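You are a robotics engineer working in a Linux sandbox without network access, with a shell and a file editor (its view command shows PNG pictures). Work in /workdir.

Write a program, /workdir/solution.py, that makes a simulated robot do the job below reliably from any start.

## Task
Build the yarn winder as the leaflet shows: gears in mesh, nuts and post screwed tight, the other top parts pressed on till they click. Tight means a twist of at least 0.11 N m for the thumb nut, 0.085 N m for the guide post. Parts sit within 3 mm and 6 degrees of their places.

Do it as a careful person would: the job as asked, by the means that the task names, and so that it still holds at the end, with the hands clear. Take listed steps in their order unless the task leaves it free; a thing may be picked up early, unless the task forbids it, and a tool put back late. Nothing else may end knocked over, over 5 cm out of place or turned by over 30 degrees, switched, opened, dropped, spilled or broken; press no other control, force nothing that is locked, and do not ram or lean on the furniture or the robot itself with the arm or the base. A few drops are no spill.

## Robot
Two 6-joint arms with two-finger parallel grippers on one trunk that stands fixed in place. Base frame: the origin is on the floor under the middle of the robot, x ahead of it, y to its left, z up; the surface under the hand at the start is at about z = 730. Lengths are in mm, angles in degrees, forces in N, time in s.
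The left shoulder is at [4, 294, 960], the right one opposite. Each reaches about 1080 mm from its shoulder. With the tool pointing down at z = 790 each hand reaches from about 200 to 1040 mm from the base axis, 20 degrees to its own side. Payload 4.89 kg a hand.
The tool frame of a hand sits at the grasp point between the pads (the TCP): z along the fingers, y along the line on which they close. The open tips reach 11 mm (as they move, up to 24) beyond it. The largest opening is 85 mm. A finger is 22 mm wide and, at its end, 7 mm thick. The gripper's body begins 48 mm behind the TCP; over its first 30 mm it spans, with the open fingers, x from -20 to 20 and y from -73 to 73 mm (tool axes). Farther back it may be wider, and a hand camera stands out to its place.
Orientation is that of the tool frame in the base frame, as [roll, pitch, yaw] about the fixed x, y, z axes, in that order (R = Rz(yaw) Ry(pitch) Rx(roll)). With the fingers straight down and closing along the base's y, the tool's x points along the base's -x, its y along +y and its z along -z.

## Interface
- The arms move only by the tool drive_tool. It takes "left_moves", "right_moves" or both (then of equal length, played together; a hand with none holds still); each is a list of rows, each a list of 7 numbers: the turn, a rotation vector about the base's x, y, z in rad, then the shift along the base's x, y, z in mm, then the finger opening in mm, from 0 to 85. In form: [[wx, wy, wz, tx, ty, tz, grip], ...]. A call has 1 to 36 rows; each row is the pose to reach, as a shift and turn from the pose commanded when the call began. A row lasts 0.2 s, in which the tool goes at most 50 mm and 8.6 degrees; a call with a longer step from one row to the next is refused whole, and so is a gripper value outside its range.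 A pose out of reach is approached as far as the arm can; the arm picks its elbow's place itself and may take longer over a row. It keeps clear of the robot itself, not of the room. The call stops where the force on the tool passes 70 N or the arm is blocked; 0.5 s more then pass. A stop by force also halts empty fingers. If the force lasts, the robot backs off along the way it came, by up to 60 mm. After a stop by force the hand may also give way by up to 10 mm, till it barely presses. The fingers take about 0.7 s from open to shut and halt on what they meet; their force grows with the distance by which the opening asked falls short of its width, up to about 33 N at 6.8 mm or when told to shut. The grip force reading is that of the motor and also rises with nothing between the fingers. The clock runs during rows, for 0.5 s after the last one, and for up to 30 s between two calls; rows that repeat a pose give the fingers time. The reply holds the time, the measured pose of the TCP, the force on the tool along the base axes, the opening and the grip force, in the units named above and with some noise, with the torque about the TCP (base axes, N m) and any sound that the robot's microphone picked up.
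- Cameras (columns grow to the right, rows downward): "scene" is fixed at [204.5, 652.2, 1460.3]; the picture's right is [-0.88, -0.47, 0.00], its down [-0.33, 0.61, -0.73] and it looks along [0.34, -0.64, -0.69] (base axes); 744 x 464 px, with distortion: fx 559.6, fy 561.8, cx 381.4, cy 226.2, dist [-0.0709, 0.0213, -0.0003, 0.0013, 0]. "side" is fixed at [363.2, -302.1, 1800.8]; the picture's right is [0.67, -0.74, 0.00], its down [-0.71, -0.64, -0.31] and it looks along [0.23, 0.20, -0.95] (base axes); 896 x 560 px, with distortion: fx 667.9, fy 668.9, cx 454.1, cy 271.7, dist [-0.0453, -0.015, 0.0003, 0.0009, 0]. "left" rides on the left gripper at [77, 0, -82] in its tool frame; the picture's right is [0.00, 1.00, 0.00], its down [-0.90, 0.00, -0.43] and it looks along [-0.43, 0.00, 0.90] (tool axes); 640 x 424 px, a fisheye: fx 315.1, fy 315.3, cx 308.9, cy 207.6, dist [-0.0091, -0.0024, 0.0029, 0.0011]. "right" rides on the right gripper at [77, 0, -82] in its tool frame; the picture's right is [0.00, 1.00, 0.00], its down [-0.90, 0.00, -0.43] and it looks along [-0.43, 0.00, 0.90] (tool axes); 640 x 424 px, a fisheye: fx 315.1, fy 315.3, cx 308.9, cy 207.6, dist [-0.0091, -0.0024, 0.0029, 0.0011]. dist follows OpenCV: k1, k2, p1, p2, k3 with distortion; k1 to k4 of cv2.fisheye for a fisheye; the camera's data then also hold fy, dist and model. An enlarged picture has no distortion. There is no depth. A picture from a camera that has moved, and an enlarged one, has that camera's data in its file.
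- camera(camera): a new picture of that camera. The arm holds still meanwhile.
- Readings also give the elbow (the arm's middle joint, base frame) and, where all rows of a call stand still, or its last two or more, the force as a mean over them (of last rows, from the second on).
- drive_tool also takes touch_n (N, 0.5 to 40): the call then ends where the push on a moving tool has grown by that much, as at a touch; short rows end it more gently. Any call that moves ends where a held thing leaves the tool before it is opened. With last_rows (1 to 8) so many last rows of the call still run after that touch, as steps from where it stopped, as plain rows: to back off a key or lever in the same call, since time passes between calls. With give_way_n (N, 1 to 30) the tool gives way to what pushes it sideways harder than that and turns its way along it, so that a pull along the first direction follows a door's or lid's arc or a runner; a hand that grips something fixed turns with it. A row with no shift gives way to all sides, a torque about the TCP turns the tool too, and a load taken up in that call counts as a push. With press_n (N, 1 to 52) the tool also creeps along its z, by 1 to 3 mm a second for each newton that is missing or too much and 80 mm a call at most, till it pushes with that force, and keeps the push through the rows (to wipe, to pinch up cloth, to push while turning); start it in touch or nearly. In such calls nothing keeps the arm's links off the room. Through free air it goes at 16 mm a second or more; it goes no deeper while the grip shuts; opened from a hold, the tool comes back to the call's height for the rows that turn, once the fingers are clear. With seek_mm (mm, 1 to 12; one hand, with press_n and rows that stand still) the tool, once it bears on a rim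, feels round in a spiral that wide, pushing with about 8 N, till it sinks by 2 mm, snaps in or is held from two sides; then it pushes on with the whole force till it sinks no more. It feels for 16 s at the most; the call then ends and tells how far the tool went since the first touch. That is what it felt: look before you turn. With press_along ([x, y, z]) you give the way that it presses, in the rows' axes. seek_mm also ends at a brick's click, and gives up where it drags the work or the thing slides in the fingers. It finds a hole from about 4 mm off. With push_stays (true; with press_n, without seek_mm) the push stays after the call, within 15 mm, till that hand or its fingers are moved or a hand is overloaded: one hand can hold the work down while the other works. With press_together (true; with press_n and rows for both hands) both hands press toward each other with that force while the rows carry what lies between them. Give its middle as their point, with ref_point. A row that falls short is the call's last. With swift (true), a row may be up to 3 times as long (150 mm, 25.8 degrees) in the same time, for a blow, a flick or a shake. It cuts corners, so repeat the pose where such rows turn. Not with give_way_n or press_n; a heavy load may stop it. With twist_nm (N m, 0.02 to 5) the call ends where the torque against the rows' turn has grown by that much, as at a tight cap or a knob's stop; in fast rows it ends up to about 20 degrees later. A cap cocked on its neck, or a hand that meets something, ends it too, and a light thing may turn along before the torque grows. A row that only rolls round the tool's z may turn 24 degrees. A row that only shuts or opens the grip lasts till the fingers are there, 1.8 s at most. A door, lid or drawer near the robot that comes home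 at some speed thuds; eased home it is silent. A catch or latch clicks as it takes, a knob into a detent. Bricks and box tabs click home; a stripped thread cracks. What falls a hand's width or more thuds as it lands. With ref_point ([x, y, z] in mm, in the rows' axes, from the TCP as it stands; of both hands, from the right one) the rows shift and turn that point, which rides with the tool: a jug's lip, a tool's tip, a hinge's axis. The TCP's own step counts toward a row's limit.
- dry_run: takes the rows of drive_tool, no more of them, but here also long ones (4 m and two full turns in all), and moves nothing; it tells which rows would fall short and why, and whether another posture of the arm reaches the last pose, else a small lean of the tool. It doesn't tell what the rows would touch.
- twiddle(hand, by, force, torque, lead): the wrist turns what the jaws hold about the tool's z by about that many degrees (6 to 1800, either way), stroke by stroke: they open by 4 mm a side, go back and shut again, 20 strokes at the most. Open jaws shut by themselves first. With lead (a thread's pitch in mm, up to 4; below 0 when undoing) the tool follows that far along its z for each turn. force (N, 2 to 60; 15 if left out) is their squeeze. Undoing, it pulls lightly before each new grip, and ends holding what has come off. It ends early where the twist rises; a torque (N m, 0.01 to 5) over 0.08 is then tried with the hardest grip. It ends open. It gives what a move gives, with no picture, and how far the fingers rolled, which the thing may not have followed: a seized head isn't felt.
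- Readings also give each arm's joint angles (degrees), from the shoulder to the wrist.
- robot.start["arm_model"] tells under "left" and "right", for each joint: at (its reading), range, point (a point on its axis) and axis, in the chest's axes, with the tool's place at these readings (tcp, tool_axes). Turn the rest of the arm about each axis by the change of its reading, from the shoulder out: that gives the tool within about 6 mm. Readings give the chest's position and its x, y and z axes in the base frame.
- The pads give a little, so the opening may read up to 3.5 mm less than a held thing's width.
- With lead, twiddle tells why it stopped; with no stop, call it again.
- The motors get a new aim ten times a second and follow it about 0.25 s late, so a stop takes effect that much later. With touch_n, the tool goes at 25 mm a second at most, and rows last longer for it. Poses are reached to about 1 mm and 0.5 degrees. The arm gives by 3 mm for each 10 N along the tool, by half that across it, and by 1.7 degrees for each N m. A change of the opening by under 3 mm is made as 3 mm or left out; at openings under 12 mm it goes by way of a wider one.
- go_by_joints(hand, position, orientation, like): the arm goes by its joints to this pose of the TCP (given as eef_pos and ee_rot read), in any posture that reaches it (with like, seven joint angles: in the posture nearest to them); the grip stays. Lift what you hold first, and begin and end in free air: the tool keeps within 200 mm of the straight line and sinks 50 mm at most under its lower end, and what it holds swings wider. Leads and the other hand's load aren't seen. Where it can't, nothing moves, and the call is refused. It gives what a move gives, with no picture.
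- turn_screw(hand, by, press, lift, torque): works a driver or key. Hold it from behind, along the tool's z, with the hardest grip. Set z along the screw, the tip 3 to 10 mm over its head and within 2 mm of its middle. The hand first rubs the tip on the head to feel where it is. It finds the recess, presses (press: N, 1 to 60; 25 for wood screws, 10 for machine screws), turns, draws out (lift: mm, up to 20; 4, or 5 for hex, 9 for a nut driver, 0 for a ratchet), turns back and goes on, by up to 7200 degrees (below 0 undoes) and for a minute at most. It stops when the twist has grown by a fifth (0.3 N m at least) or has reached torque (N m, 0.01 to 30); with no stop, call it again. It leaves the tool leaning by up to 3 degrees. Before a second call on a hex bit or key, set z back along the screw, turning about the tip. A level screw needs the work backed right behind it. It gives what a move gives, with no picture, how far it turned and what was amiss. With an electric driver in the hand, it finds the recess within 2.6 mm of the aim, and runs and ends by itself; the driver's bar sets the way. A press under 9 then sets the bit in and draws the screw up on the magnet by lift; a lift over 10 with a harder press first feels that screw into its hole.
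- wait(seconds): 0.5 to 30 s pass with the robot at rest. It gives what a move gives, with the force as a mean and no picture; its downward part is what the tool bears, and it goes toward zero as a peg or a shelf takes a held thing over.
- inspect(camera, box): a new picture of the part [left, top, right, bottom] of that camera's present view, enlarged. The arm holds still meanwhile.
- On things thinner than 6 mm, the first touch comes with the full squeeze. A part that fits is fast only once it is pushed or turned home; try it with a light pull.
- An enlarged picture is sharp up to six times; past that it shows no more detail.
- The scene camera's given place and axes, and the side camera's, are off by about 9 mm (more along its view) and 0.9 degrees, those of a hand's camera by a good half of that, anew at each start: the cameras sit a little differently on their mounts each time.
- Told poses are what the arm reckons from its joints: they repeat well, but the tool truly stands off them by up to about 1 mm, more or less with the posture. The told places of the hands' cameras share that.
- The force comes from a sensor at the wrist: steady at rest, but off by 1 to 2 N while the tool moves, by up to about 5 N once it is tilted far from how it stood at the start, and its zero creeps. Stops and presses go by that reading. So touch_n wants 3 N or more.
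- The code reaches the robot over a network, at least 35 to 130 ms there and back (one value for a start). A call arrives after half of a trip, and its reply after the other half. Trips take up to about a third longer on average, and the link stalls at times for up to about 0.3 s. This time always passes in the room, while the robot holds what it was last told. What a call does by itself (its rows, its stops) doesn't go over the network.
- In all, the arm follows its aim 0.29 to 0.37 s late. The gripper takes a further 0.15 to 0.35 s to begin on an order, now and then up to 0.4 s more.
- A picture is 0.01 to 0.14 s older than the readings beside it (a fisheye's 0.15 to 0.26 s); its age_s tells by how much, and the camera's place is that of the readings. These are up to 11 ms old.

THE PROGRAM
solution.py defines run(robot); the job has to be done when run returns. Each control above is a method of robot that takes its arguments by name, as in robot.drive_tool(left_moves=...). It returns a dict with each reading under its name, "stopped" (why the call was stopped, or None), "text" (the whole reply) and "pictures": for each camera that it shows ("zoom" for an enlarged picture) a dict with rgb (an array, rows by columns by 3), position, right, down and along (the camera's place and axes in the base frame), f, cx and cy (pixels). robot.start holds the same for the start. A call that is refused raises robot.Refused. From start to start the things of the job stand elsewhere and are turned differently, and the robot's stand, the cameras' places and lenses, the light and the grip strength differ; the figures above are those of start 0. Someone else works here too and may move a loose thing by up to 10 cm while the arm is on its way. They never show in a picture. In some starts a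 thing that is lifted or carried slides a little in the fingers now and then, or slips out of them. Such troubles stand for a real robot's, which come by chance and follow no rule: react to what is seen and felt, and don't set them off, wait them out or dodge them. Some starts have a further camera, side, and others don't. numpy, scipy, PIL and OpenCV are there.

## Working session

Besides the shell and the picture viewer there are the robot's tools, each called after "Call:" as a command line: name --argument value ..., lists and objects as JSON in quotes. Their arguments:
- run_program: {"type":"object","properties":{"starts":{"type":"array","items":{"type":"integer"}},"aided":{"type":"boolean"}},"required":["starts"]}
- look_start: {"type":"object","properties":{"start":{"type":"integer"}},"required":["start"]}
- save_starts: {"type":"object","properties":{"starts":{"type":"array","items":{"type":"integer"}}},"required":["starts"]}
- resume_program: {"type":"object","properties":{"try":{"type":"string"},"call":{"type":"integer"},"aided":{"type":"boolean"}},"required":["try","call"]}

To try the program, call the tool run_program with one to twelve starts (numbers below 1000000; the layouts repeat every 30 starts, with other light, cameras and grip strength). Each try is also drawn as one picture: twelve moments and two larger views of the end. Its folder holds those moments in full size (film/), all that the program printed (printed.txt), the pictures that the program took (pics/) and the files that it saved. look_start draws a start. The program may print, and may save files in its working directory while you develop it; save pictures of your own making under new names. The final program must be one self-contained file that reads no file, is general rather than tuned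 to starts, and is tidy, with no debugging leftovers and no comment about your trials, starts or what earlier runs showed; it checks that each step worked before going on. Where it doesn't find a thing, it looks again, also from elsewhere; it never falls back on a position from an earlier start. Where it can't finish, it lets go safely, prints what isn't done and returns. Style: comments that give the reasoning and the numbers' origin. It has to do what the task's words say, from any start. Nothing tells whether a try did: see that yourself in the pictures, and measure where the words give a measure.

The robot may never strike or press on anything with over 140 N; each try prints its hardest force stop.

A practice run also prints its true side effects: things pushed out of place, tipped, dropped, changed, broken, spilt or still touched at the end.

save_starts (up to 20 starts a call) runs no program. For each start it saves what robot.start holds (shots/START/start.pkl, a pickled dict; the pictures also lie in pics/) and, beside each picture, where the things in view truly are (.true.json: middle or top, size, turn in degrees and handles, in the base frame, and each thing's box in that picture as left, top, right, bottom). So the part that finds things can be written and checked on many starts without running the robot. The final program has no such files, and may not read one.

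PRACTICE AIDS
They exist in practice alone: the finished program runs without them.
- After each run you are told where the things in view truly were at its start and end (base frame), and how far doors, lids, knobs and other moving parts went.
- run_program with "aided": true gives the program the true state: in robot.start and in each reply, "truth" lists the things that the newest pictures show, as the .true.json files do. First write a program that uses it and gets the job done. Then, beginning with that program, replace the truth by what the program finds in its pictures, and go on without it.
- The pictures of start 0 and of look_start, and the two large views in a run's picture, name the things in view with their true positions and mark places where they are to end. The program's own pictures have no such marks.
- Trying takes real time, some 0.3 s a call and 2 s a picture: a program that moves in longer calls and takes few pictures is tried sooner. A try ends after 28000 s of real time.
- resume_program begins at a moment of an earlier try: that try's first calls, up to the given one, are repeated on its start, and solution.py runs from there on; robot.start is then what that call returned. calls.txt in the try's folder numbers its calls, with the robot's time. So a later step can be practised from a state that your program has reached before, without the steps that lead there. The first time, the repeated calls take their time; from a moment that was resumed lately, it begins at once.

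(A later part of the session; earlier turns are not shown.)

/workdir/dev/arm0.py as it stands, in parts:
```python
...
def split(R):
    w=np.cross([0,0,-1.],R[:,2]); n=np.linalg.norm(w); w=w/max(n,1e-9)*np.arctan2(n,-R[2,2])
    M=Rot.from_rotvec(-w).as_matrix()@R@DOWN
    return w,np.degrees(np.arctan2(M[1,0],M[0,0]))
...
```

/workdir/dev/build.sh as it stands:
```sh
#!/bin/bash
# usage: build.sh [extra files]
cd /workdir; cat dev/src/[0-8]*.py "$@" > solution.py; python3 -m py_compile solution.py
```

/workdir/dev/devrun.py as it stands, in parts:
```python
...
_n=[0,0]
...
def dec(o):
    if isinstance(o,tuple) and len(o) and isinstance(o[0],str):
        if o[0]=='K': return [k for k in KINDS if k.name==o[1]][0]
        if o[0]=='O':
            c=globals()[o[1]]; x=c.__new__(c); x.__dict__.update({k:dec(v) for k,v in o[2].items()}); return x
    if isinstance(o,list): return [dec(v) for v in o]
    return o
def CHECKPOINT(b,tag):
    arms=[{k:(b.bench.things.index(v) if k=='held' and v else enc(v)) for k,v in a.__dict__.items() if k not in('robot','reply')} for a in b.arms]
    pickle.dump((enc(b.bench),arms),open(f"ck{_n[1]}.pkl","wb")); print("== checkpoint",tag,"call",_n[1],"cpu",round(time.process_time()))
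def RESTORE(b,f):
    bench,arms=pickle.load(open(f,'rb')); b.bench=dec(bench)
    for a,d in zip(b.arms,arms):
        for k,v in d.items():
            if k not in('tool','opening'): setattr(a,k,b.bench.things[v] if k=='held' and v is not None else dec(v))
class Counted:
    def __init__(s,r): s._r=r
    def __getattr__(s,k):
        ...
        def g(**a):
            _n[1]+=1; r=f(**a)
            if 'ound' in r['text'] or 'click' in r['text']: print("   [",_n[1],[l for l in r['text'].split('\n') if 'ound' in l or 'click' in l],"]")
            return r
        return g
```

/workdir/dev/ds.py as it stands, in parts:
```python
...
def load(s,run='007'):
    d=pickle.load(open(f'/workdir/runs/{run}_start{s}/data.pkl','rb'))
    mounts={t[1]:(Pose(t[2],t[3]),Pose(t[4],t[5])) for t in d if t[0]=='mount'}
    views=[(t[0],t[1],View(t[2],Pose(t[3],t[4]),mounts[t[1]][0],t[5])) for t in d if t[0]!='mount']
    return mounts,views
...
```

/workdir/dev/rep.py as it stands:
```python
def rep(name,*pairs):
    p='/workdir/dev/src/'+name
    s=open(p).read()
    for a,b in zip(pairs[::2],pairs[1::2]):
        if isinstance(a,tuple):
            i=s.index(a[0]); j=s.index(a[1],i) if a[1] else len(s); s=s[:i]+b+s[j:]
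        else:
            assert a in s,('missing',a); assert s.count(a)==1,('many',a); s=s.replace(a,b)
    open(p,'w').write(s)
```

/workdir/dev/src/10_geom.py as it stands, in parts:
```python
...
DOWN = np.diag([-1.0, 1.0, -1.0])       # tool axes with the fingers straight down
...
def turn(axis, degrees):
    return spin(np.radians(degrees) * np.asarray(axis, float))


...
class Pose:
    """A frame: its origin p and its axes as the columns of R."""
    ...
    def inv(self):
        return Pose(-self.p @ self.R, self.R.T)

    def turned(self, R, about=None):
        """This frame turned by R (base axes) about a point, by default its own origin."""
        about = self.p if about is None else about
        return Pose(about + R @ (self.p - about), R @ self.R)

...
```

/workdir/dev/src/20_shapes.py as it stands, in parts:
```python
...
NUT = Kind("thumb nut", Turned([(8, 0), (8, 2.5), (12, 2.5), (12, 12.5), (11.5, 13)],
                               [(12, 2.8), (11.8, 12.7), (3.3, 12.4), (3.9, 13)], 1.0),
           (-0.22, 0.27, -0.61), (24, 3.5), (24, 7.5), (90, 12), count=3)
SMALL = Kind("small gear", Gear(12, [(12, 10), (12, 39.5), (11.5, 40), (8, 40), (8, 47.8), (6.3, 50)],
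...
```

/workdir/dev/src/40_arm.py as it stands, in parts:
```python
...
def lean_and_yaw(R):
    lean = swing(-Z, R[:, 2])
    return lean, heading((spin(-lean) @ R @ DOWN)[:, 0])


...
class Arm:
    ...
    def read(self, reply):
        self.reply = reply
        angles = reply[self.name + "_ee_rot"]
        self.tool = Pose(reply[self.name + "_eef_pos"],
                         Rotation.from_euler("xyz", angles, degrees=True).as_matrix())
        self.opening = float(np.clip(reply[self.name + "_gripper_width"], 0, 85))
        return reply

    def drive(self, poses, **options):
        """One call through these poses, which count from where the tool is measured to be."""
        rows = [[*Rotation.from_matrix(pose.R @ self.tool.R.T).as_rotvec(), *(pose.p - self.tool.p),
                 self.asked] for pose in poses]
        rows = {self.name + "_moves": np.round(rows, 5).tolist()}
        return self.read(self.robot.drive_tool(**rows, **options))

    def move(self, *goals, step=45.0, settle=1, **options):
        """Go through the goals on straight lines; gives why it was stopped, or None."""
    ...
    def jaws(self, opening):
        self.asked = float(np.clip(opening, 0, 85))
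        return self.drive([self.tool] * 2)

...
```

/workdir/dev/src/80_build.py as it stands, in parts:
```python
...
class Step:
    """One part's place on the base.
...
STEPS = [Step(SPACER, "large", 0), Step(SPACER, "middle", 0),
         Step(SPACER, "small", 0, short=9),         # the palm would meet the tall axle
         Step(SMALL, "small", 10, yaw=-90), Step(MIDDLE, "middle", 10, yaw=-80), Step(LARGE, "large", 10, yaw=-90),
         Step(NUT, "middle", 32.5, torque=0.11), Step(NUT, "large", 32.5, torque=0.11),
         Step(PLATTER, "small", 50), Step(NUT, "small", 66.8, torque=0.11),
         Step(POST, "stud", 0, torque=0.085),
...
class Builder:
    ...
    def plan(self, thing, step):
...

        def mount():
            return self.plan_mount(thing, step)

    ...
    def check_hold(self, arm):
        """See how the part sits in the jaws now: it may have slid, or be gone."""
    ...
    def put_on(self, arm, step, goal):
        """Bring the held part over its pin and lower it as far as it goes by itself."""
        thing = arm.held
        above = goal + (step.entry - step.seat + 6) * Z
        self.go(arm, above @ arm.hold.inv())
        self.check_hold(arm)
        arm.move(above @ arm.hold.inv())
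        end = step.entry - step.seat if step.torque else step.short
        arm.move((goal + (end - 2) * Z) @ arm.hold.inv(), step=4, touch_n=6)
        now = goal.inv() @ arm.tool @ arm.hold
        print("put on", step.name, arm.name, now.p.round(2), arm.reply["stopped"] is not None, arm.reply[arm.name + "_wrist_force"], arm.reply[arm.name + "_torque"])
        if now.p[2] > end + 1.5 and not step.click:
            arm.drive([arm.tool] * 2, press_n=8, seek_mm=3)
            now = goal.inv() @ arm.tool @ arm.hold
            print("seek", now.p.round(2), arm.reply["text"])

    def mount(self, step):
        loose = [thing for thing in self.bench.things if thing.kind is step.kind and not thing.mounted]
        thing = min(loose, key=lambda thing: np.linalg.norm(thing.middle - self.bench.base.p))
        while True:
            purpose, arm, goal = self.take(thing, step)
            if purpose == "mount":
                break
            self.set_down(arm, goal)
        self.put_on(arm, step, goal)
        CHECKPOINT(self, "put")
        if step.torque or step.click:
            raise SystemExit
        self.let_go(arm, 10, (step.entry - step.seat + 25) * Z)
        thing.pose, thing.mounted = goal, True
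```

```bash
cd /workdir && cat >> dev/devrun.py <<'EOF'
def SHOW(r,tag=""):
    print("##",tag,r["text"].replace("\n"," | ")[:900])
def STATE(a,tag=""):
    r=a.reply; print("##",tag,"t",r["clock"],"p",a.tool.p.round(2),"yaw",round(lean_and_yaw(a.tool.R)[1],1),"lean",np.degrees(lean_and_yaw(a.tool.R)[0]).round(1),"F",r[a.name+"_wrist_force"],"T",r[a.name+"_torque"],"open",a.opening,r[a.name+"_gripper_force"],"stop",r["stopped"])
EOF
cat > dev/resume.sh <<'EOF'
#!/bin/bash
# usage: resume.sh RUN CALL script  : embeds the checkpoint
cd /workdir
python3 - "$@" <<'EOP'
import sys,base64
d=open(f"/workdir/runs/{sys.argv[1]}/ck{sys.argv[2]}.pkl","rb").read()
open("/tmp/ck.py","w").write(f"import base64,io\nCK=base64.b64decode({base64.b64encode(d)!r})\nCALL={sys.argv[2]}\n")
EOP
dev/build.sh dev/devrun.py /tmp/ck.py "$3"
EOF
chmod +x dev/resume.sh
python3 - <<'EOF'
s=open('/workdir/dev/devrun.py').read()
s=s.replace("def RESTORE(b,f):\n    bench,arms=pickle.load(open(f,'rb')); b.bench=dec(bench)","def RESTORE(robot):\n    b=Builder(Counted(robot)); _n[1]=CALL\n    bench,arms=pickle.loads(CK); b.bench=dec(bench)")
s=s.replace("else dec(v))\nclass Counted","else dec(v))\n    return b\nclass Counted")
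open('/workdir/dev/devrun.py','w').write(s)
EOF
cat > /tmp/e.py <<'EOF'
def run(robot):
    b=RESTORE(robot); a=b.arms[1]; R=a.robot
    print(robot.start.keys(), robot.start.get("pictures",{}).keys())
    STATE(a,"start")
    a.move(a.tool+-6*Z,step=2,touch_n=4); STATE(a,"touch"); SHOW(a.reply)
    for by in (90,90,360,1800,1800,1800):
        r=a.read(R.twiddle(hand="right",by=by,lead=1.25,torque=0.15)); STATE(a,f"twiddle {by}"); SHOW(r)
        print({k:v for k,v in r.items() if k not in robot.start})
        if r["stopped"]: break
    R.camera(camera="right")
EOF
dev/resume.sh 010_start0 181 /tmp/e.py; tail -5 runs/010_start0/calls.txt | cut -c1-300
```

```text
177 278.1 s inspect
178 280.4 s drive_tool
179 280.4 s inspect
180 281.7 s drive_tool
181 283.0 s drive_tool
```

Call:
resume_program --try "010_start0" --call 181 --aided true

```text
start 0: the program ran to its end; ended at 454 s after 7 calls; force stops 0; side effects: none; picture: runs/011_start0/film.png
truly, at the start (base frame, mm): gear spacer middle [609.0, -443.0, 735.0], turned 133.0 degrees; gear spacer middle [812.0, -411.0, 735.0], turned 45.0 degrees; gear spacer middle [550.0, -279.0, 735.0], turned 164.0 degrees; large gear middle [659.0, -246.0, 745.0], turned 26.0 degrees; middle gear middle [447.0, -79.0, 741.0], turned 4.0 degrees; small gear middle [765.0, -67.0, 755.0], turned -28.0 degrees; thumb nut middle [501.0, -12.0, 736.0], turned -32.0 degrees; thumb nut middle [583.0, 300.0, 736.0], turned -140.0 degrees; thumb nut middle [618.0, 397.0, 736.0], turned -115.0 degrees; crank handle middle [497.0, -189.0, 741.0], turned -105.0 degrees; yarn platter middle [606.0, 193.0, 738.0], turned 49.0 degrees; winding cone middle [450.0, 225.0, 752.0], turned -55.0 degrees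; tension spool middle [920.0, -283.0, 741.0], turned -139.0 degrees; guide post middle [748.0, 134.0, 740.0], turned 129.0 degrees; guide eye middle [817.0, 295.0, 738.0], turned -145.0 degrees; yarn winder leaflet middle [917.0, -32.0, 863.0], turned -90.0 degrees
truly, at the end (base frame, mm): gear spacer middle [620.0, -32.0, 755.0], turned 132.0 degrees; gear spacer middle [620.0, 14.0, 755.0], turned 55.0 degrees; gear spacer middle [620.0, -105.0, 755.0], turned 179.0 degrees; large gear middle [620.0, -105.0, 775.0], turned -78.0 degrees; middle gear middle [620.0, -32.0, 771.0], turned 60.0 degrees; small gear middle [620.0, 14.0, 785.0], turned 0.0 degrees; thumb nut middle [620.0, -32.0, 790.0], turned -15.0 degrees; thumb nut middle [583.0, 300.0, 736.0], turned -140.0 degrees; thumb nut middle [618.0, 397.0, 736.0], turned -115.0 degrees; crank handle middle [497.0, -189.0, 741.0], turned -105.0 degrees; yarn platter middle [606.0, 193.0, 738.0], turned 49.0 degrees; winding cone middle [450.0, 225.0, 752.0], turned -55.0 degrees; tension spool middle [920.0, -283.0, 741.0], turned -139.0 degrees; guide post middle [748.0, 134.0, 740.0], turned 129.0 degrees; guide eye middle [817.0, 295.0, 738.0], turned -145.0 degrees; yarn winder leaflet middle [917.0, -32.0, 863.0], turned -90.0 degrees
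0.0, 1.0]] | fingers rolled: 360.0 | strokes: 3
{'left_mean force': [0.32, 1.15, -0.31], 'right_mean force': [0.27, -0.39, 0.37], 'fingers rolled': 360.0, 'strokes': 3}
## twiddle 1800 t 396.7 p [619.2 -32.1 814.1] yaw -124.5 lean [-0.4 -1.3  0. ] F [-0.1, -0.2, 0.0] T [0.05, 0.0, 0.01] open 35.9 0.1 stop None
##  clock: 396.7 | left_eef_pos: [379.9, 400.0, 1079.7] | left_ee_rot: [-180.0, 0.0, -180.0] | left_wrist_force: [0.4, 1.4, -0.5] | left_mean force: [0.34, 1.09, -0.53] | left_torque: [-0.21, 0.07, 0.01] | left_gripper_width: 85.1 | left_gripper_force: 0.0 | left_joint angles: [-21.1, -28.2, 0.0, 120.0, 91.9, 90.0, -21.1] | left_elbow: [-124.9, 341.0, 1335.2] | right_eef_pos: [619.2, -32.1, 814.1] | right_ee_rot: [178.7, -0.4, 55.5] | right_wrist_force: [-0.1, -0.2, 0.0] | right_mean force: [-0.22, -0.1, -0.07] | right_torque: [0.05, 0.0, 0.01] | right_gripper_width: 35.9 | right_gripper_force: 0.1 | right_joint angles: [23.7, 37.2, 0.0, 91.3, 129.5, 90.9, 148.2] | right_elbow: [293.2, -310.0, 1298.0] | chest position: [-0.1, 0.1, 960.1] | chest axes: [[1.0, 0.0, 0.0], [0.0, 1.0, 0.0], [0.0, 0.0, 1.0]] | fingers rolled: 950.0 | strokes: 6
{'left_mean force': [0.34, 1.09, -0.53], 'right_mean force': [-0.22, -0.1, -0.07], 'fingers rolled': 950.0, 'strokes': 6}
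## twiddle 1800 t 453.9 p [619.9 -31.4 812.3] yaw -24.7 lean [-1.  -1.3  0. ] F [0.0, 0.6, 0.1] T [-0.05, 0.01, 0.01] open 35.5 0.2 stop the twist at the wrist rose to the torque asked for
##  clock: 453.9 | left_eef_pos: [380.0, 400.0, 1079.7] | left_ee_rot: [-180.0, 0.0, -180.0] | left_wrist_force: [0.2, 0.7, -1.0] | left_mean force: [0.33, 1.03, -0.56] | left_torque: [-0.11, 0.04, 0.0] | left_gripper_width: 85.1 | left_gripper_force: 0.2 | left_joint angles: [-21.1, -28.2, 0.0, 120.0, 91.9, 90.0, -21.1] | left_elbow: [-124.9, 341.0, 1335.2] | right_eef_pos: [619.9, -31.4, 812.3] | right_ee_rot: [-179.6, 1.6, 155.3] | right_wrist_force: [0.0, 0.6, 0.1] | right_mean force: [-0.02, 0.45, 0.09] | right_torque: [-0.05, 0.01, 0.01] | right_gripper_width: 35.5 | right_gripper_force: 0.2 | right_joint angles: [23.9, 37.6, 0.0, 90.9, 129.2, 91.4, 48.6] | right_elbow: [294.1, -307.9, 1296.8] | chest position: [-0.1, 0.1, 960.1] | chest axes: [[1.0, 0.0, 0.0], [0.0, 1.0, 0.0], [0.0, 0.0, 1.0]] | fingers rolled: 665.0 | strokes: 6 | stopped: the twist at the wrist rose to the torque as
{'left_mean force': [0.33, 1.03, -0.56], 'right_mean force': [-0.02, 0.45, 0.09], 'fingers rolled': 665.0, 'strokes': 6}
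```

```bash
cd /workdir && grep -v "^##  clock" runs/011_start0/printed.txt | cut -c1-400; grep -o "fingers rolled.*" runs/011_start0/printed.txt | grep -v "}" | cut -c1-400; ls runs/011_start0 runs/011_start0/pics | tail -12
```

```text
dict_keys(['stopped', 'text', 'clock', 'left_eef_pos', 'left_ee_rot', 'left_wrist_force', 'left_torque', 'left_gripper_width', 'left_gripper_force', 'left_joint angles', 'left_elbow', 'right_eef_pos', 'right_ee_rot', 'right_wrist_force', 'right_torque', 'right_gripper_width', 'right_gripper_force', 'right_joint angles', 'right_elbow', "right joints allow a turn about the tool's z of", 'chest posit
## start t 283.0 p [618.6 -32.7 820.6] yaw 45.5 lean [ 0.3 -0.6  0. ] F [0.9, 0.5, 0.3] T [0.04, -0.02, 0.02] open 23.6 32.6 stop None
## touch t 284.3 p [619.1 -32.6 817.3] yaw 45.4 lean [ 0.3 -0.6  0. ] F [0.0, -0.1, 0.6] T [0.03, -0.04, 0.01] open 23.6 32.0 stop stopped in row 3 (right hand): the force on the tool changed by as much as was asked; the commanded pose now lies on the row's line, as far along as the tool got
## twiddle 90 t 291.9 p [619.1 -31.2 816.9] yaw -44.6 lean [ 0.3 -0.4  0. ] F [0.1, 0.1, 0.3] T [0.0, 0.02, 0.02] open 35.5 0.1 stop None
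{'left_mean force': [0.39, 0.93, -0.32], 'right_mean force': [0.13, 0.26, 0.4], 'fingers rolled': 90.0, 'strokes': 2}
## twiddle 90 t 306.3 p [619.7 -31.6 816.6] yaw -74.6 lean [ 0.3 -0.6  0. ] F [-0.1, -0.1, 0.1] T [0.03, -0.01, 0.01] open 35.9 0.1 stop None
{'left_mean force': [0.44, 1.1, -0.34], 'right_mean force': [-0.06, -0.16, 0.13], 'fingers rolled': 90.0, 'strokes': 2}
## twiddle 360 t 333.9 p [619.8 -32.1 816.1] yaw -74.3 lean [ 0.5 -0.8  0. ] F [0.2, -0.3, 0.3] T [0.06, 0.04, 0.0] open 35.9 0.1 stop None
{'left_mean force': [0.32, 1.15, -0.31], 'right_mean force': [0.27, -0.39, 0.37], 'fingers rolled': 360.0, 'strokes': 3}
## twiddle 1800 t 396.7 p [619.2 -32.1 814.1] yaw -124.5 lean [-0.4 -1.3  0. ] F [-0.1, -0.2, 0.0] T [0.05, 0.0, 0.01] open 35.9 0.1 stop None
{'left_mean force': [0.34, 1.09, -0.53], 'right_mean force': [-0.22, -0.1, -0.07], 'fingers rolled': 950.0, 'strokes': 6}
## twiddle 1800 t 453.9 p [619.9 -31.4 812.3] yaw -24.7 lean [-1.  -1.3  0. ] F [0.0, 0.6, 0.1] T [-0.05, 0.01, 0.01] open 35.5 0.2 stop the twist at the wrist rose to the torque asked for
{'left_mean force': [0.33, 1.03, -0.56], 'right_mean force': [-0.02, 0.45, 0.09], 'fingers rolled': 665.0, 'strokes': 6}
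fingers rolled: 90.0 | strokes: 2
fingers rolled: 90.0 | strokes: 2
fingers rolled: 360.0 | strokes: 3
fingers rolled: 950.0 | strokes: 6
fingers rolled: 665.0 | strokes: 6 | stopped: the twist at the wrist rose to the torque as
runs/011_start0:
calls.txt
film
film.png
pics
printed.txt
solution.py

runs/011_start0/pics:
225_right.json
225_right.png
```

View /workdir/runs/011_start0/film.png

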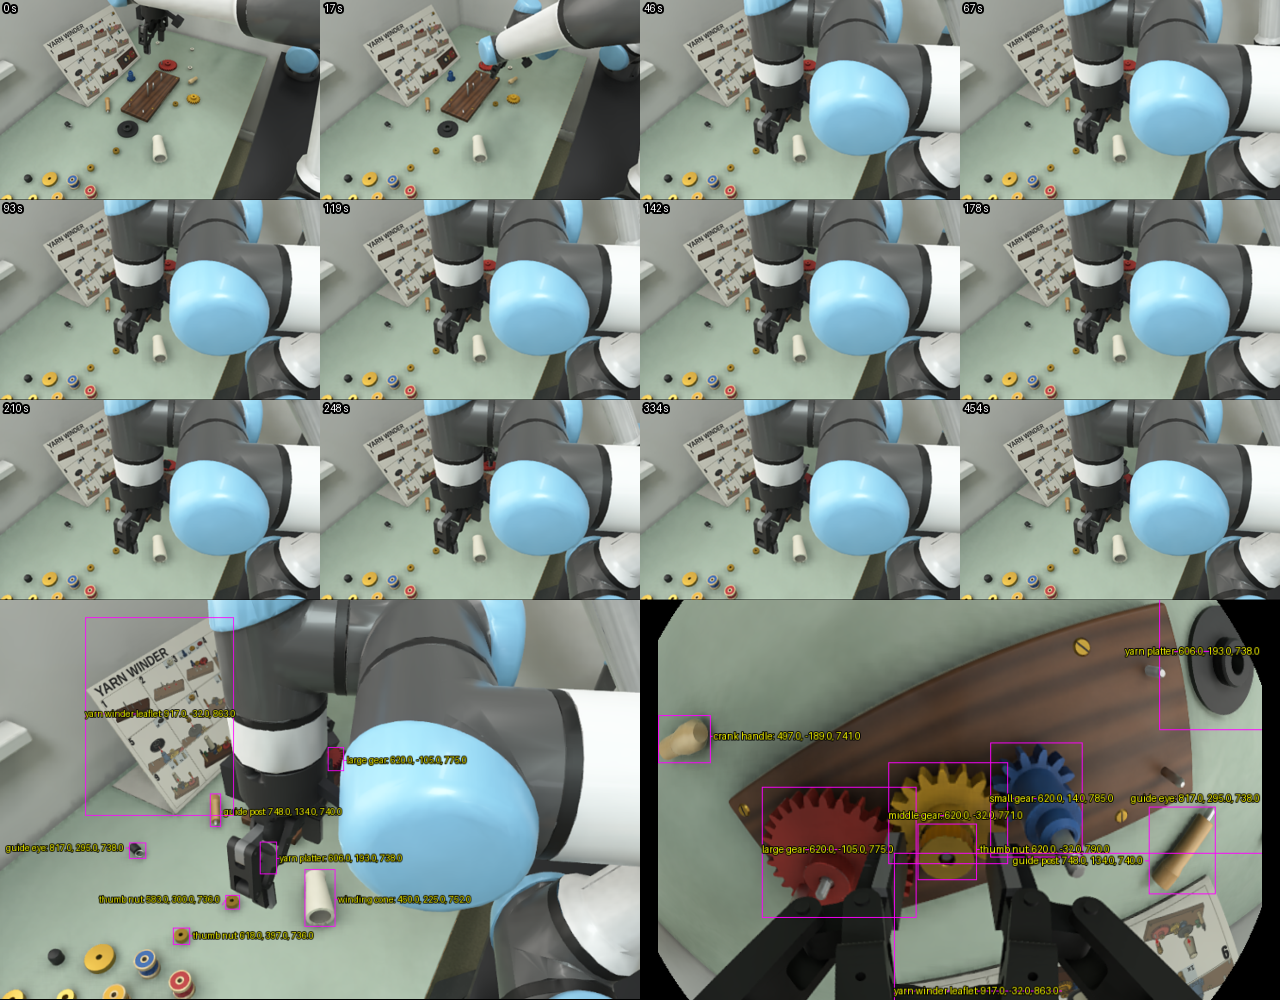

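```bash
cd /workdir && tail -12 runs/011_start0/calls.txt; head -3 runs/011_start0/calls.txt
```

```text
177 278.1 s inspect
178 280.4 s drive_tool
179 280.4 s inspect
180 281.7 s drive_tool
181 283.0 s drive_tool
182 284.3 s drive_tool
183 291.9 s twiddle
184 306.3 s twiddle
185 333.9 s twiddle
186 396.7 s twiddle
187 453.9 s twiddle
188 454.0 s camera
1 0.1 s camera
2 1.6 s drive_tool
3 3.1 s drive_tool
```

```bash
cd /workdir && cat > /tmp/e.py <<'EOF'
def run(robot):
    b=RESTORE(robot); a=b.arms[1]; R=a.robot
    print(robot.start["text"][-400:]); print(robot.start.get("truth"))
    a.asked=36
    a.move(Pose(a.tool.p,turn(Z,0)@DOWN)); STATE(a,"level")
    a.jaws(0); STATE(a,"grip")
    t0=a.tool
    for k in range(1,26):
        a.drive([t0.turned(turn(Z,-(k if k<12 else 12+(k-12)*4)))]*4); r=a.reply
        print(k,round(lean_and_yaw(a.tool.R)[1],2),r["right_torque"],r["right_mean force"],r["stopped"],[k for k in r if "ound" in k or "torq" in k])
EOF
dev/resume.sh 010_start0 181 /tmp/e.py
```

```text
(no output)
```

Call:
resume_program --try "011_start0" --call 187 --aided true

```text
start 0: the program ran to its end; ended at 495 s after 27 calls; force stops 0; side effects: yw nut1 is still touched; picture: runs/012_start0/film.png
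truly, at the start (base frame, mm): gear spacer middle [609.0, -443.0, 735.0], turned 133.0 degrees; gear spacer middle [812.0, -411.0, 735.0], turned 45.0 degrees; gear spacer middle [550.0, -279.0, 735.0], turned 164.0 degrees; large gear middle [659.0, -246.0, 745.0], turned 26.0 degrees; middle gear middle [447.0, -79.0, 741.0], turned 4.0 degrees; small gear middle [765.0, -67.0, 755.0], turned -28.0 degrees; thumb nut middle [501.0, -12.0, 736.0], turned -32.0 degrees; thumb nut middle [583.0, 300.0, 736.0], turned -140.0 degrees; thumb nut middle [618.0, 397.0, 736.0], turned -115.0 degrees; crank handle middle [497.0, -189.0, 741.0], turned -105.0 degrees; yarn platter middle [606.0, 193.0, 738.0], turned 49.0 degrees; winding cone middle [450.0, 225.0, 752.0], turned -55.0 degrees; tension spool middle [920.0, -283.0, 741.0], turned -139.0 degrees; guide post middle [748.0, 134.0, 740.0], turned 129.0 degrees; guide eye middle [817.0, 295.0, 738.0], turned -145.0 degrees; yarn winder leaflet middle [917.0, -32.0, 863.0], turned -90.0 degrees
truly, at the end (base frame, mm): large gear middle [620.0, -105.0, 775.0], turned -78.0 degrees; middle gear middle [620.0, -32.0, 771.0], turned 60.0 degrees; small gear middle [620.0, 14.0, 785.0], turned 0.0 degrees; thumb nut middle [620.0, -32.0, 790.0], turned -17.0 degrees; thumb nut middle [583.0, 300.0, 736.0], turned -140.0 degrees; thumb nut middle [618.0, 397.0, 736.0], turned -115.0 degrees; crank handle middle [497.0, -189.0, 741.0], turned -105.0 degrees; yarn platter middle [606.0, 193.0, 738.0], turned 49.0 degrees; winding cone middle [450.0, 225.0, 752.0], turned -55.0 degrees; tension spool middle [920.0, -283.0, 741.0], turned -139.0 degrees; guide post middle [748.0, 134.0, 740.0], turned 129.0 degrees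; guide eye middle [817.0, 295.0, 738.0], turned -145.0 degrees; yarn winder leaflet middle [917.0, -32.0, 863.0], turned -90.0 degrees; braiding bobbin middle [555.0, 467.0, 748.0], turned -90.0 degrees; braiding bobbin middle [555.0, 533.0, 748.0], turned -90.0 degrees; braiding bobbin middle [627.0, 467.0, 748.0], turned -90.0 degrees
], 'size': [34.0, 34.0, 36.0], 'yaw': -90.0, 'tilt': 0, 'foot_top_z': [730.0, 766.0]}]
## level t 455.6 p [620.3 -31.9 812.3] yaw -0.3 lean [ 0.   0.1 -0. ] F [-0.2, 0.7, 0.1] T [-0.06, -0.01, 0.01] open 35.5 0.1 stop None
## grip t 457.4 p [620.3 -31.8 812.3] yaw -0.3 lean [ 0.   0.1 -0. ] F [-0.2, 0.9, 0.0] T [-0.04, 0.01, 0.01] open 23.9 32.9 stop None
1 -1.0 [-0.08, 0.0, 0.17] [0.03, 0.54, 0.01] None ['left_torque', 'right_torque']
2 -2.3 [0.0, -0.07, 0.15] [-0.48, 0.13, -0.13] None ['left_torque', 'right_torque']
3 -3.0 [-0.05, -0.02, 0.13] [-0.08, 0.12, -0.12] None ['left_torque', 'right_torque']
4 -4.3 [-0.03, -0.01, 0.18] [-0.2, 0.25, -0.14] None ['left_torque', 'right_torque']
5 -5.7 [-0.09, -0.07, 0.12] [-0.75, -0.19, 0.01] None ['left_torque', 'right_torque']
6 -6.0 [0.1, -0.05, 0.11] [-0.14, 0.16, 0.25] None ['left_torque', 'right_torque']
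7 -7.3 [0.09, -0.01, 0.1] [-0.32, 0.01, 0.17] None ['left_torque', 'right_torque']
8 -8.5 [0.02, 0.03, 0.12] [0.02, -0.31, 0.24] None ['left_torque', 'right_torque']
9 -9.5 [0.07, -0.05, 0.1] [0.65, -2.74, 0.04] None ['left_torque', 'right_torque']
10 -10.1 [-0.05, -0.03, 0.06] [-0.05, -0.6, -0.05] None ['left_torque', 'right_torque']
11 -11.5 [0.03, -0.02, 0.04] [-2.76, -2.23, 0.37] None ['left_torque', 'right_torque']
12 -11.9 [0.07, -0.01, 0.02] [-2.96, -2.13, 0.5] None ['left_torque', 'right_torque']
13 -16.5 [-0.05, 0.03, 0.14] [-2.14, -2.35, 0.46] None ['left_torque', 'right_torque']
14 -20.1 [-0.12, -0.02, 0.37] [0.38, -3.67, -0.08] None ['left_torque', 'right_torque']
15 -23.9 [-0.03, -0.08, 0.39] [-0.44, -2.9, 0.3] None ['left_torque', 'right_torque']
16 -28.5 [-0.1, 0.0, 0.32] [-1.52, -3.9, 0.55] None ['left_torque', 'right_torque']
17 -32.4 [-0.08, 0.03, 0.29] [-1.46, -4.89, 0.7] None ['left_torque', 'right_torque']
18 -36.2 [-0.02, 0.04, 0.22] [-0.93, -2.53, 0.28] None ['left_torque', 'right_torque']
19 -40.6 [-0.04, 0.02, 0.15] [-2.57, -2.95, 0.63] None ['left_torque', 'right_torque']
20 -44.3 [-0.04, 0.08, 0.12] [-1.7, -3.27, 0.65] None ['left_torque', 'right_torque']
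21 -48.7 [-0.08, 0.02, 0.01] [-0.46, -1.74, 0.13] None ['left_torque', 'right_torque']
22 -51.8 [-0.01, 0.03, 0.13] [-2.83, -2.81, 0.05] None ['left_torque', 'right_torque']
23 -55.9 [-0.05, -0.04, 0.33] [-2.81, -3.16, 0.02] None ['left_torque', 'right_torque']
24 -60.1 [-0.06, 0.06, 0.38] [-3.2, -3.47, -0.13] None ['left_torque', 'right_torque']
25 -64.7 [-0.07, 0.15, 0.32] [-4.62, -5.6, 0.15] None ['left_torque', 'right_torque']
```

```bash
cd /workdir; head -c 3000 runs/012_start0/printed.txt
```

```text
e: [-0.02, 0.45, 0.09]
right_torque: [-0.05, 0.01, 0.01]
right_gripper_width: 35.5
right_gripper_force: 0.1
right_joint angles: [23.9, 37.6, 0.0, 90.9, 129.2, 91.4, 48.6]
right_elbow: [293.9, -308.2, 1296.8]
chest position: [-0.1, 0.1, 960.1]
chest axes: [[1.0, 0.0, 0.0], [0.0, 1.0, 0.0], [0.0, 0.0, 1.0]]
fingers rolled: 665.0
strokes: 6
stopped: the twist at the wrist rose to the torque asked for
[{'name': 'large gear', 'centre': [620.0, -105.0, 775.0], 'size': [95.0, 95.0, 30.0], 'yaw': -78.0, 'tilt': 0, 'foot_top_z': [760.0, 790.0]}, {'name': 'middle gear', 'centre': [620.0, -32.0, 771.0], 'size': [59.0, 58.0, 22.0], 'yaw': 60.0, 'tilt': 0, 'foot_top_z': [760.0, 782.0]}, {'name': 'small gear', 'centre': [620.0, 14.0, 785.0], 'size': [41.0, 41.0, 50.0], 'yaw': 0.0, 'tilt': 0, 'foot_top_z': [760.0, 810.0]}, {'name': 'thumb nut', 'centre': [620.0, -32.0, 790.0], 'size': [24.0, 23.0, 13.0], 'yaw': -15.0, 'tilt': 0, 'foot_top_z': [783.0, 796.0]}, {'name': 'thumb nut', 'centre': [583.0, 300.0, 736.0], 'size': [24.0, 23.0, 13.0], 'yaw': -140.0, 'tilt': 0, 'foot_top_z': [730.0, 743.0]}, {'name': 'thumb nut', 'centre': [618.0, 397.0, 736.0], 'size': [24.0, 23.0, 13.0], 'yaw': -115.0, 'tilt': 0, 'foot_top_z': [730.0, 743.0]}, {'name': 'crank handle', 'centre': [497.0, -189.0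, 741.0], 'size': [23.0, 23.0, 54.0], 'yaw': -105.0, 'tilt': 86, 'foot_top_z': [728.0, 754.0]}, {'name': 'yarn platter', 'centre': [606.0, 193.0, 738.0], 'size': [82.0, 82.0, 16.0], 'yaw': 49.0, 'tilt': 0, 'foot_top_z': [730.0, 746.0]}, {'name': 'winding cone', 'centre': [450.0, 225.0, 752.0], 'size': [50.0, 50.0, 90.0], 'yaw': -55.0, 'tilt': 94, 'foot_top_z': [724.0, 780.0]}, {'name': 'tension spool', 'centre': [920.0, -283.0, 741.0], 'size': [24.0, 23.0, 30.0], 'yaw': -139.0, 'tilt': 90, 'foot_top_z': [730.0, 753.0]}, {'name': 'guide post', 'centre': [748.0, 134.0, 740.0], 'size': [22.0, 22.0, 81.0], 'yaw': 129.0, 'tilt': 92, 'foot_top_z': [728.0, 753.0]}, {'name': 'guide eye', 'centre': [817.0, 295.0, 738.0], 'size': [18.0, 21.0, 36.0], 'yaw': -145.0, 'tilt': 98, 'foot_top_z': [725.0, 751.0]}, {'name': 'yarn winder leaflet', 'centre': [917.0, -32.0, 863.0], 'size': [420.0, 193.0, 265.0], 'yaw': -90.0, 'tilt': 0, 'foot_top_z': [730.0, 995.0]}, {'name': 'braiding bobbin', 'centre': [555.0, 467.0, 748.0], 'size': [34.0, 34.0, 36.0], 'yaw': -90.0, 'tilt': 0, 'foot_top_z': [730.0, 766.0]}, {'name': 'braiding bobbin', 'centre': [555.0, 533.0, 748.0], 'size': [34.0, 34.0, 36.0], 'yaw': -90.0, 'tilt': 0, 'foot_top_z': [730.0, 766.0]}, {'name': 'braiding bobbin', 'centre': [627.0, 467.0, 748.0], 'size': [34.0, 34.0, 36.0], 'yaw': -90.0, 'tilt': 0, 'foot_top_z': [730.0, 766.0]}]
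## level t 455.6 p [620.3 -31.9 812.3] yaw -0.3 lean [ 0.   0.1 -0. ] F [-0.2, 0.7, 0.1] T [-0.06, -0.01, 0.01] open 35.5 0.1 stop None
## grip t 457.4 p [620.3 -31.8 812.3] yaw -0.3 lean [ 0.   0.1 -0. ] F [-0.2, 0.9, 0.0] T [-0.04, 0.01, 0.01] open 23.9 32.9 stop None
1 -1.0 [-0.08, 0.0, 0.17] [0.03, 0.54, 0.01] N
```

```bash
cd /workdir
cat > /tmp/p.py <<'EOF'
exec(open('dev/rep.py').read())
rep('20_shapes.py','(24, 3.5), (24, 7.5)','(24, 7), (24, 7.5)')
rep('80_build.py',
'Step(NUT, "middle", 32.5, torque=0.11), Step(NUT, "large", 32.5, torque=0.11)','Step(NUT, "middle", 33.2, torque=0.11), Step(NUT, "large", 33.2, torque=0.11)',
('        end = step.entry - step.seat if step.torque','    def mount'),
'''        arm.move((goal + (step.short - 2) * Z) @ arm.hold.inv(), step=4, touch_n=6)
        now = goal.inv() @ arm.tool @ arm.hold
        print("put on", step.name, arm.name, now.p.round(2), arm.reply["stopped"] is not None, arm.reply[arm.name + "_wrist_force"], arm.reply[arm.name + "_torque"])
        end = step.entry - step.seat - 3.5 if step.torque or step.click else step.short
        if now.p[2] > end + 1.5:
            arm.drive([arm.tool] * 2, press_n=8, seek_mm=3)
            now = goal.inv() @ arm.tool @ arm.hold
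            print("seek", now.p.round(2), arm.reply["stopped"])

    def screw(self, arm, step, goal):
        for _ in range(6):
            arm.read(arm.robot.twiddle(hand=arm.name, by=1800, lead=1.0, torque=1.6 * step.torque))
            now = goal.inv() @ arm.tool @ arm.hold
            print("twiddle", now.p.round(2), arm.reply["fingers rolled"], arm.reply["stopped"], np.degrees(lean_and_yaw(arm.tool.R)[0]).round(1))
            if arm.reply["stopped"]:
                break

    def press(self, arm, step, goal):
        for force in (15, 25, 35):
            arm.drive([arm.tool] * 10, press_n=force)
            now = goal.inv() @ arm.tool @ arm.hold
            print("press", force, now.p.round(2), arm.reply["stopped"], arm.reply[arm.name + "_wrist_force"])
        self.check_hold(arm)

''',
'''        if step.torque or step.click:
            raise SystemExit
''','''        if step.torque:
            self.screw(arm, step, goal)
        if step.click:
            self.press(arm, step, goal)
''')
s=open('/workdir/dev/devrun.py').read()
s=s.replace("""            if 'ound' in r['text'] or 'click' in r['text']: print("   [",_n[1],[l for l in r['text'].split('\\n') if 'ound' in l or 'click' in l],"]")""",
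"""            new={k:v for k,v in r.items() if not any(w in k for w in('left','right','chest','text','clock','stopped','pictures','truth','fingers rolled','strokes'))}
            if new: print("   [",_n[1],new,"]")""")
open('/workdir/dev/devrun.py','w').write(s)
EOF
python3 /tmp/p.py
cat > /tmp/e.py <<'EOF'
def run(robot):
    b=RESTORE(robot)
    try:
        for step in STEPS[6:]:
            for i in range(4):
                try: b.mount(step); break
                except Setback as e: print("SETBACK",e)
            CHECKPOINT(b,step.name)
    except SystemExit: pass
EOF
dev/resume.sh 010_start0 167 /tmp/e.py
```

```text
(no output)
```

Call:
resume_program --try "010_start0" --call 167 --aided true

```text
start 0: the program crashed; ended at 265 s after 1 calls; force stops 0; side effects: none; picture: runs/013_start0/film.png
truly, at the start (base frame, mm): gear spacer middle [609.0, -443.0, 735.0], turned 133.0 degrees; gear spacer middle [812.0, -411.0, 735.0], turned 45.0 degrees; gear spacer middle [550.0, -279.0, 735.0], turned 164.0 degrees; large gear middle [659.0, -246.0, 745.0], turned 26.0 degrees; middle gear middle [447.0, -79.0, 741.0], turned 4.0 degrees; small gear middle [765.0, -67.0, 755.0], turned -28.0 degrees; thumb nut middle [501.0, -12.0, 736.0], turned -32.0 degrees; thumb nut middle [583.0, 300.0, 736.0], turned -140.0 degrees; thumb nut middle [618.0, 397.0, 736.0], turned -115.0 degrees; crank handle middle [497.0, -189.0, 741.0], turned -105.0 degrees; yarn platter middle [606.0, 193.0, 738.0], turned 49.0 degrees; winding cone middle [450.0, 225.0, 752.0], turned -55.0 degrees; tension spool middle [920.0, -283.0, 741.0], turned -139.0 degrees; guide post middle [748.0, 134.0, 740.0], turned 129.0 degrees; guide eye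 middle [817.0, 295.0, 738.0], turned -145.0 degrees; yarn winder leaflet middle [917.0, -32.0, 863.0], turned -90.0 degrees
truly, at the end (base frame, mm): gear spacer middle [620.0, -32.0, 755.0], turned 132.0 degrees; gear spacer middle [620.0, 14.0, 755.0], turned 55.0 degrees; gear spacer middle [620.0, -105.0, 755.0], turned 179.0 degrees; large gear middle [620.0, -105.0, 775.0], turned -78.0 degrees; middle gear middle [620.0, -32.0, 771.0], turned 60.0 degrees; small gear middle [620.0, 14.0, 785.0], turned 0.0 degrees; thumb nut middle [501.0, -12.0, 736.0], turned -32.0 degrees; thumb nut middle [583.0, 300.0, 736.0], turned -140.0 degrees; thumb nut middle [618.0, 397.0, 736.0], turned -115.0 degrees; crank handle middle [497.0, -189.0, 741.0], turned -105.0 degrees; yarn platter middle [606.0, 193.0, 738.0], turned 49.0 degrees; winding cone middle [450.0, 225.0, 752.0], turned -55.0 degrees; tension spool middle [920.0, -283.0, 741.0], turned -139.0 degrees; guide post middle [748.0, 134.0, 740.0], turned 129.0 degrees; guide eye middle [817.0, 295.0, 738.0], turned -145.0 degrees; braiding bobbin middle [555.0, 467.0, 748.0], turned -90.0 degrees
Traceback (most recent call last):
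  File "solution.py", line 1487, in run
    try: b.mount(step); break
         ~~~~~~~^^^^^^
  File "solution.py", line 1421, in mount
    purpose, arm, goal = self.take(thing, step)
                         ~~~~~~~~~^^^^^^^^^^^^^
  File "solution.py", line 1322, in take
    self.locate(arm, thing)
    ~~~~~~~~~~~^^^^^^^^^^^^
  File "solution.py", line 1200, in locate
    view = arm.look(thing.middle, max(kind.radius, kind.height / 2) + 24)
  File "solution.py", line 601, in look
    lens = View(self.robot.start["pictures"][self.name], self.tool, self.mount, self.opening)
                ~~~~~~~~~~~~~~~~~~~~~~~~~~~~^^^^^^^^^^^
KeyError: 'right'
```

```bash
cd /workdir; grep -v "same\|== check" runs/013_start0/printed.txt | cut -c1-220
```

```text
Traceback (most recent call last):
  File "solution.py", line 1487, in run
    try: b.mount(step); break
         ~~~~~~~^^^^^^
  File "solution.py", line 1421, in mount
    purpose, arm, goal = self.take(thing, step)
                         ~~~~~~~~~^^^^^^^^^^^^^
  File "solution.py", line 1322, in take
    self.locate(arm, thing)
    ~~~~~~~~~~~^^^^^^^^^^^^
  File "solution.py", line 1200, in locate
    view = arm.look(thing.middle, max(kind.radius, kind.height / 2) + 24)
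  File "solution.py", line 601, in look
    lens = View(self.robot.start["pictures"][self.name], self.tool, self.mount, self.opening)
                ~~~~~~~~~~~~~~~~~~~~~~~~~~~~^^^^^^^^^^^
KeyError: 'right'
```

```bash
cd /workdir && python3 - <<'EOF'
s=open('/workdir/dev/devrun.py').read()
s=s.replace("    bench,arms=pickle.loads(CK)","    R=b.arms[0].robot; R.start={'pictures':{n:R.camera(camera=n)['pictures'][n] for n in('left','right')}}\n    bench,arms=pickle.loads(CK)")
open('/workdir/dev/devrun.py','w').write(s)
EOF
dev/resume.sh 010_start0 167 /tmp/e.py
```

```text
(no output)
```

Call:
resume_program --try "010_start0" --call 167 --aided true

```text
start 0: the program ran to its end; ended at 1047 s after 158 calls; force stops 0; side effects: none; picture: runs/014_start0/film.png
truly, at the start (base frame, mm): gear spacer middle [609.0, -443.0, 735.0], turned 133.0 degrees; gear spacer middle [812.0, -411.0, 735.0], turned 45.0 degrees; gear spacer middle [550.0, -279.0, 735.0], turned 164.0 degrees; large gear middle [659.0, -246.0, 745.0], turned 26.0 degrees; middle gear middle [447.0, -79.0, 741.0], turned 4.0 degrees; small gear middle [765.0, -67.0, 755.0], turned -28.0 degrees; thumb nut middle [501.0, -12.0, 736.0], turned -32.0 degrees; thumb nut middle [583.0, 300.0, 736.0], turned -140.0 degrees; thumb nut middle [618.0, 397.0, 736.0], turned -115.0 degrees; crank handle middle [497.0, -189.0, 741.0], turned -105.0 degrees; yarn platter middle [606.0, 193.0, 738.0], turned 49.0 degrees; winding cone middle [450.0, 225.0, 752.0], turned -55.0 degrees; tension spool middle [920.0, -283.0, 741.0], turned -139.0 degrees; guide post middle [748.0, 134.0, 740.0], turned 129.0 degrees; guide eye middle [817.0, 295.0, 738.0], turned -145.0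 degrees; yarn winder leaflet middle [917.0, -32.0, 863.0], turned -90.0 degrees
truly, at the end (base frame, mm): large gear middle [620.0, -105.0, 775.0], turned -78.0 degrees; middle gear middle [620.0, -32.0, 771.0], turned 60.0 degrees; small gear middle [620.0, 14.0, 785.0], turned 0.0 degrees; thumb nut middle [620.0, -32.0, 790.0], turned 5.0 degrees; thumb nut middle [620.0, -105.0, 790.0], turned 163.0 degrees; thumb nut middle [620.0, 14.0, 824.0], turned -72.0 degrees; crank handle middle [497.0, -189.0, 741.0], turned -105.0 degrees; yarn platter middle [620.0, 14.0, 810.0], turned 19.0 degrees; winding cone middle [450.0, 225.0, 752.0], turned -55.0 degrees; tension spool middle [920.0, -283.0, 741.0], turned -139.0 degrees; guide post middle [590.0, 102.0, 791.0], turned -41.0 degrees; guide eye middle [590.0, 102.0, 838.0], turned -75.0 degrees; yarn winder leaflet middle [917.0, -32.0, 863.0], turned -90.0 degrees; braiding bobbin middle [555.0, 467.0, 748.0], turned -90.0 degrees; braiding bobbin middle [627.0, 467.0, 748.0], turned -90.0 degrees; largest counterweight middle [710.0, 495.0, 736.0], turned -90.0 degrees
 ]
locate tension spool [ 919.6 -282.6  742.9] 0.67 0.42
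SETBACK no way to take the tension spool
== checkpoint tension spool on the pin call 287 cpu 11
   [ 290 {'4.96 times; it has an f, cx and cy of its own': ''} ]
locate guide eye [817.6 295.2 738.6] 0.41 0.46
plan stand left 180 58 32.3 [455.  74. 730.]
   [ 293 {'4.13 times; it has an f, cx and cy of its own': ''} ]
locate guide eye [815.4 296.2 738.6] 0.39 0.51
plan stand left 180 58 32.3 [455.  74. 730.]
grip 19.2 18.3 26.7 [-0.4  0.2  0.6] [-0.4, -1.2, -3.3]
   [ 298 {'3.77 times; it has an f, cx and cy of its own': ''} ]
   same 0.39 slid 0.36 [-5.8  0.1 10.3]
hold guide eye 0.39 [ 2.51 -0.16 -1.89] [-0.2  0.1  0.1] 19.2
   [ 301 {'3.65 times; it has an f, cx and cy of its own': ''} ]
   same 0.38 slid 0.35 [-3.7  0.   3.4]
hold guide eye 0.38 [-0.66  0.12 -1.08] [-0.2  0.   0.1] 18.1
set down [ 0.5 -0.   6.2] True [1.1, 0.3, 0.9]
   [ 307 {'4.96 times; it has an f, cx and cy of its own': ''} ]
locate guide eye [455.2  76.3 747.3] 0.46 0.51
plan mount left 255 0 32 [590. 103. 821.]
   [ 310 {'3.93 times; it has an f, cx and cy of its own': ''} ]
locate guide eye [455.2  76.4 747.2] 0.42 0.45
plan mount left 270 0 32 [590. 103. 821.]
grip 17.7 18 23.3 [-0.3 -0.1  0.3] [1.1, -0.5, -0.2]
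   [ 315 {'3.39 times; it has an f, cx and cy of its own': ''} ]
   same 0.36 slid 0.37 [ 1.7  0.3 -0.5]
hold guide eye 0.36 [0.78 0.22 0.01] [-0. -0. -0.] 17.7
   [ 317 {'3.38 times; it has an f, cx and cy of its own': ''} ]
   same 0.37 slid 0.37 [ 0.8  0.2 -0.5]
hold guide eye 0.37 [0.18 0.15 0.13] [ 0.  -0.   0.3] 17.7
put on guide eye on the stud left [-0.09  0.09  0.26] False [0.6, 0.2, 3.6] [0.01, 0.16, 0.02]
== checkpoint put call 319 cpu 15
   [ 320 {'heard': 'snap'} ]
press 15 [-0.43 -0.01 -1.05] None [-1.6, -0.9, 14.9]
press 25 [-0.39 -0.85 -7.15] None [-1.7, 1.3, 23.0]
press 35 [-0.34 -1.1  -7.55] None [-4.5, 2.5, 34.7]
   [ 323 {'3.41 times; it has an f, cx and cy of its own': ''} ]
   same 0.32 slid 0.29 [-9.5  0.   7.7]
hold guide eye 0.32 [ 0.37  0.12 -0.02] [ 0.  -0.   0.2] 17.7
== checkpoint guide eye on the stud call 325 cpu 15
SETBACK no free way for the hand
SETBACK no free way for the hand
SETBACK no free way for the hand
SETBACK no free way for the hand
== checkpoint winding cone on the small call 325 cpu 16
SETBACK no free way for the hand
SETBACK no free way for the hand
SETBACK no free way for the hand
SETBACK no free way for the hand
== checkpoint crank handle on the crank call 325 cpu 17
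```

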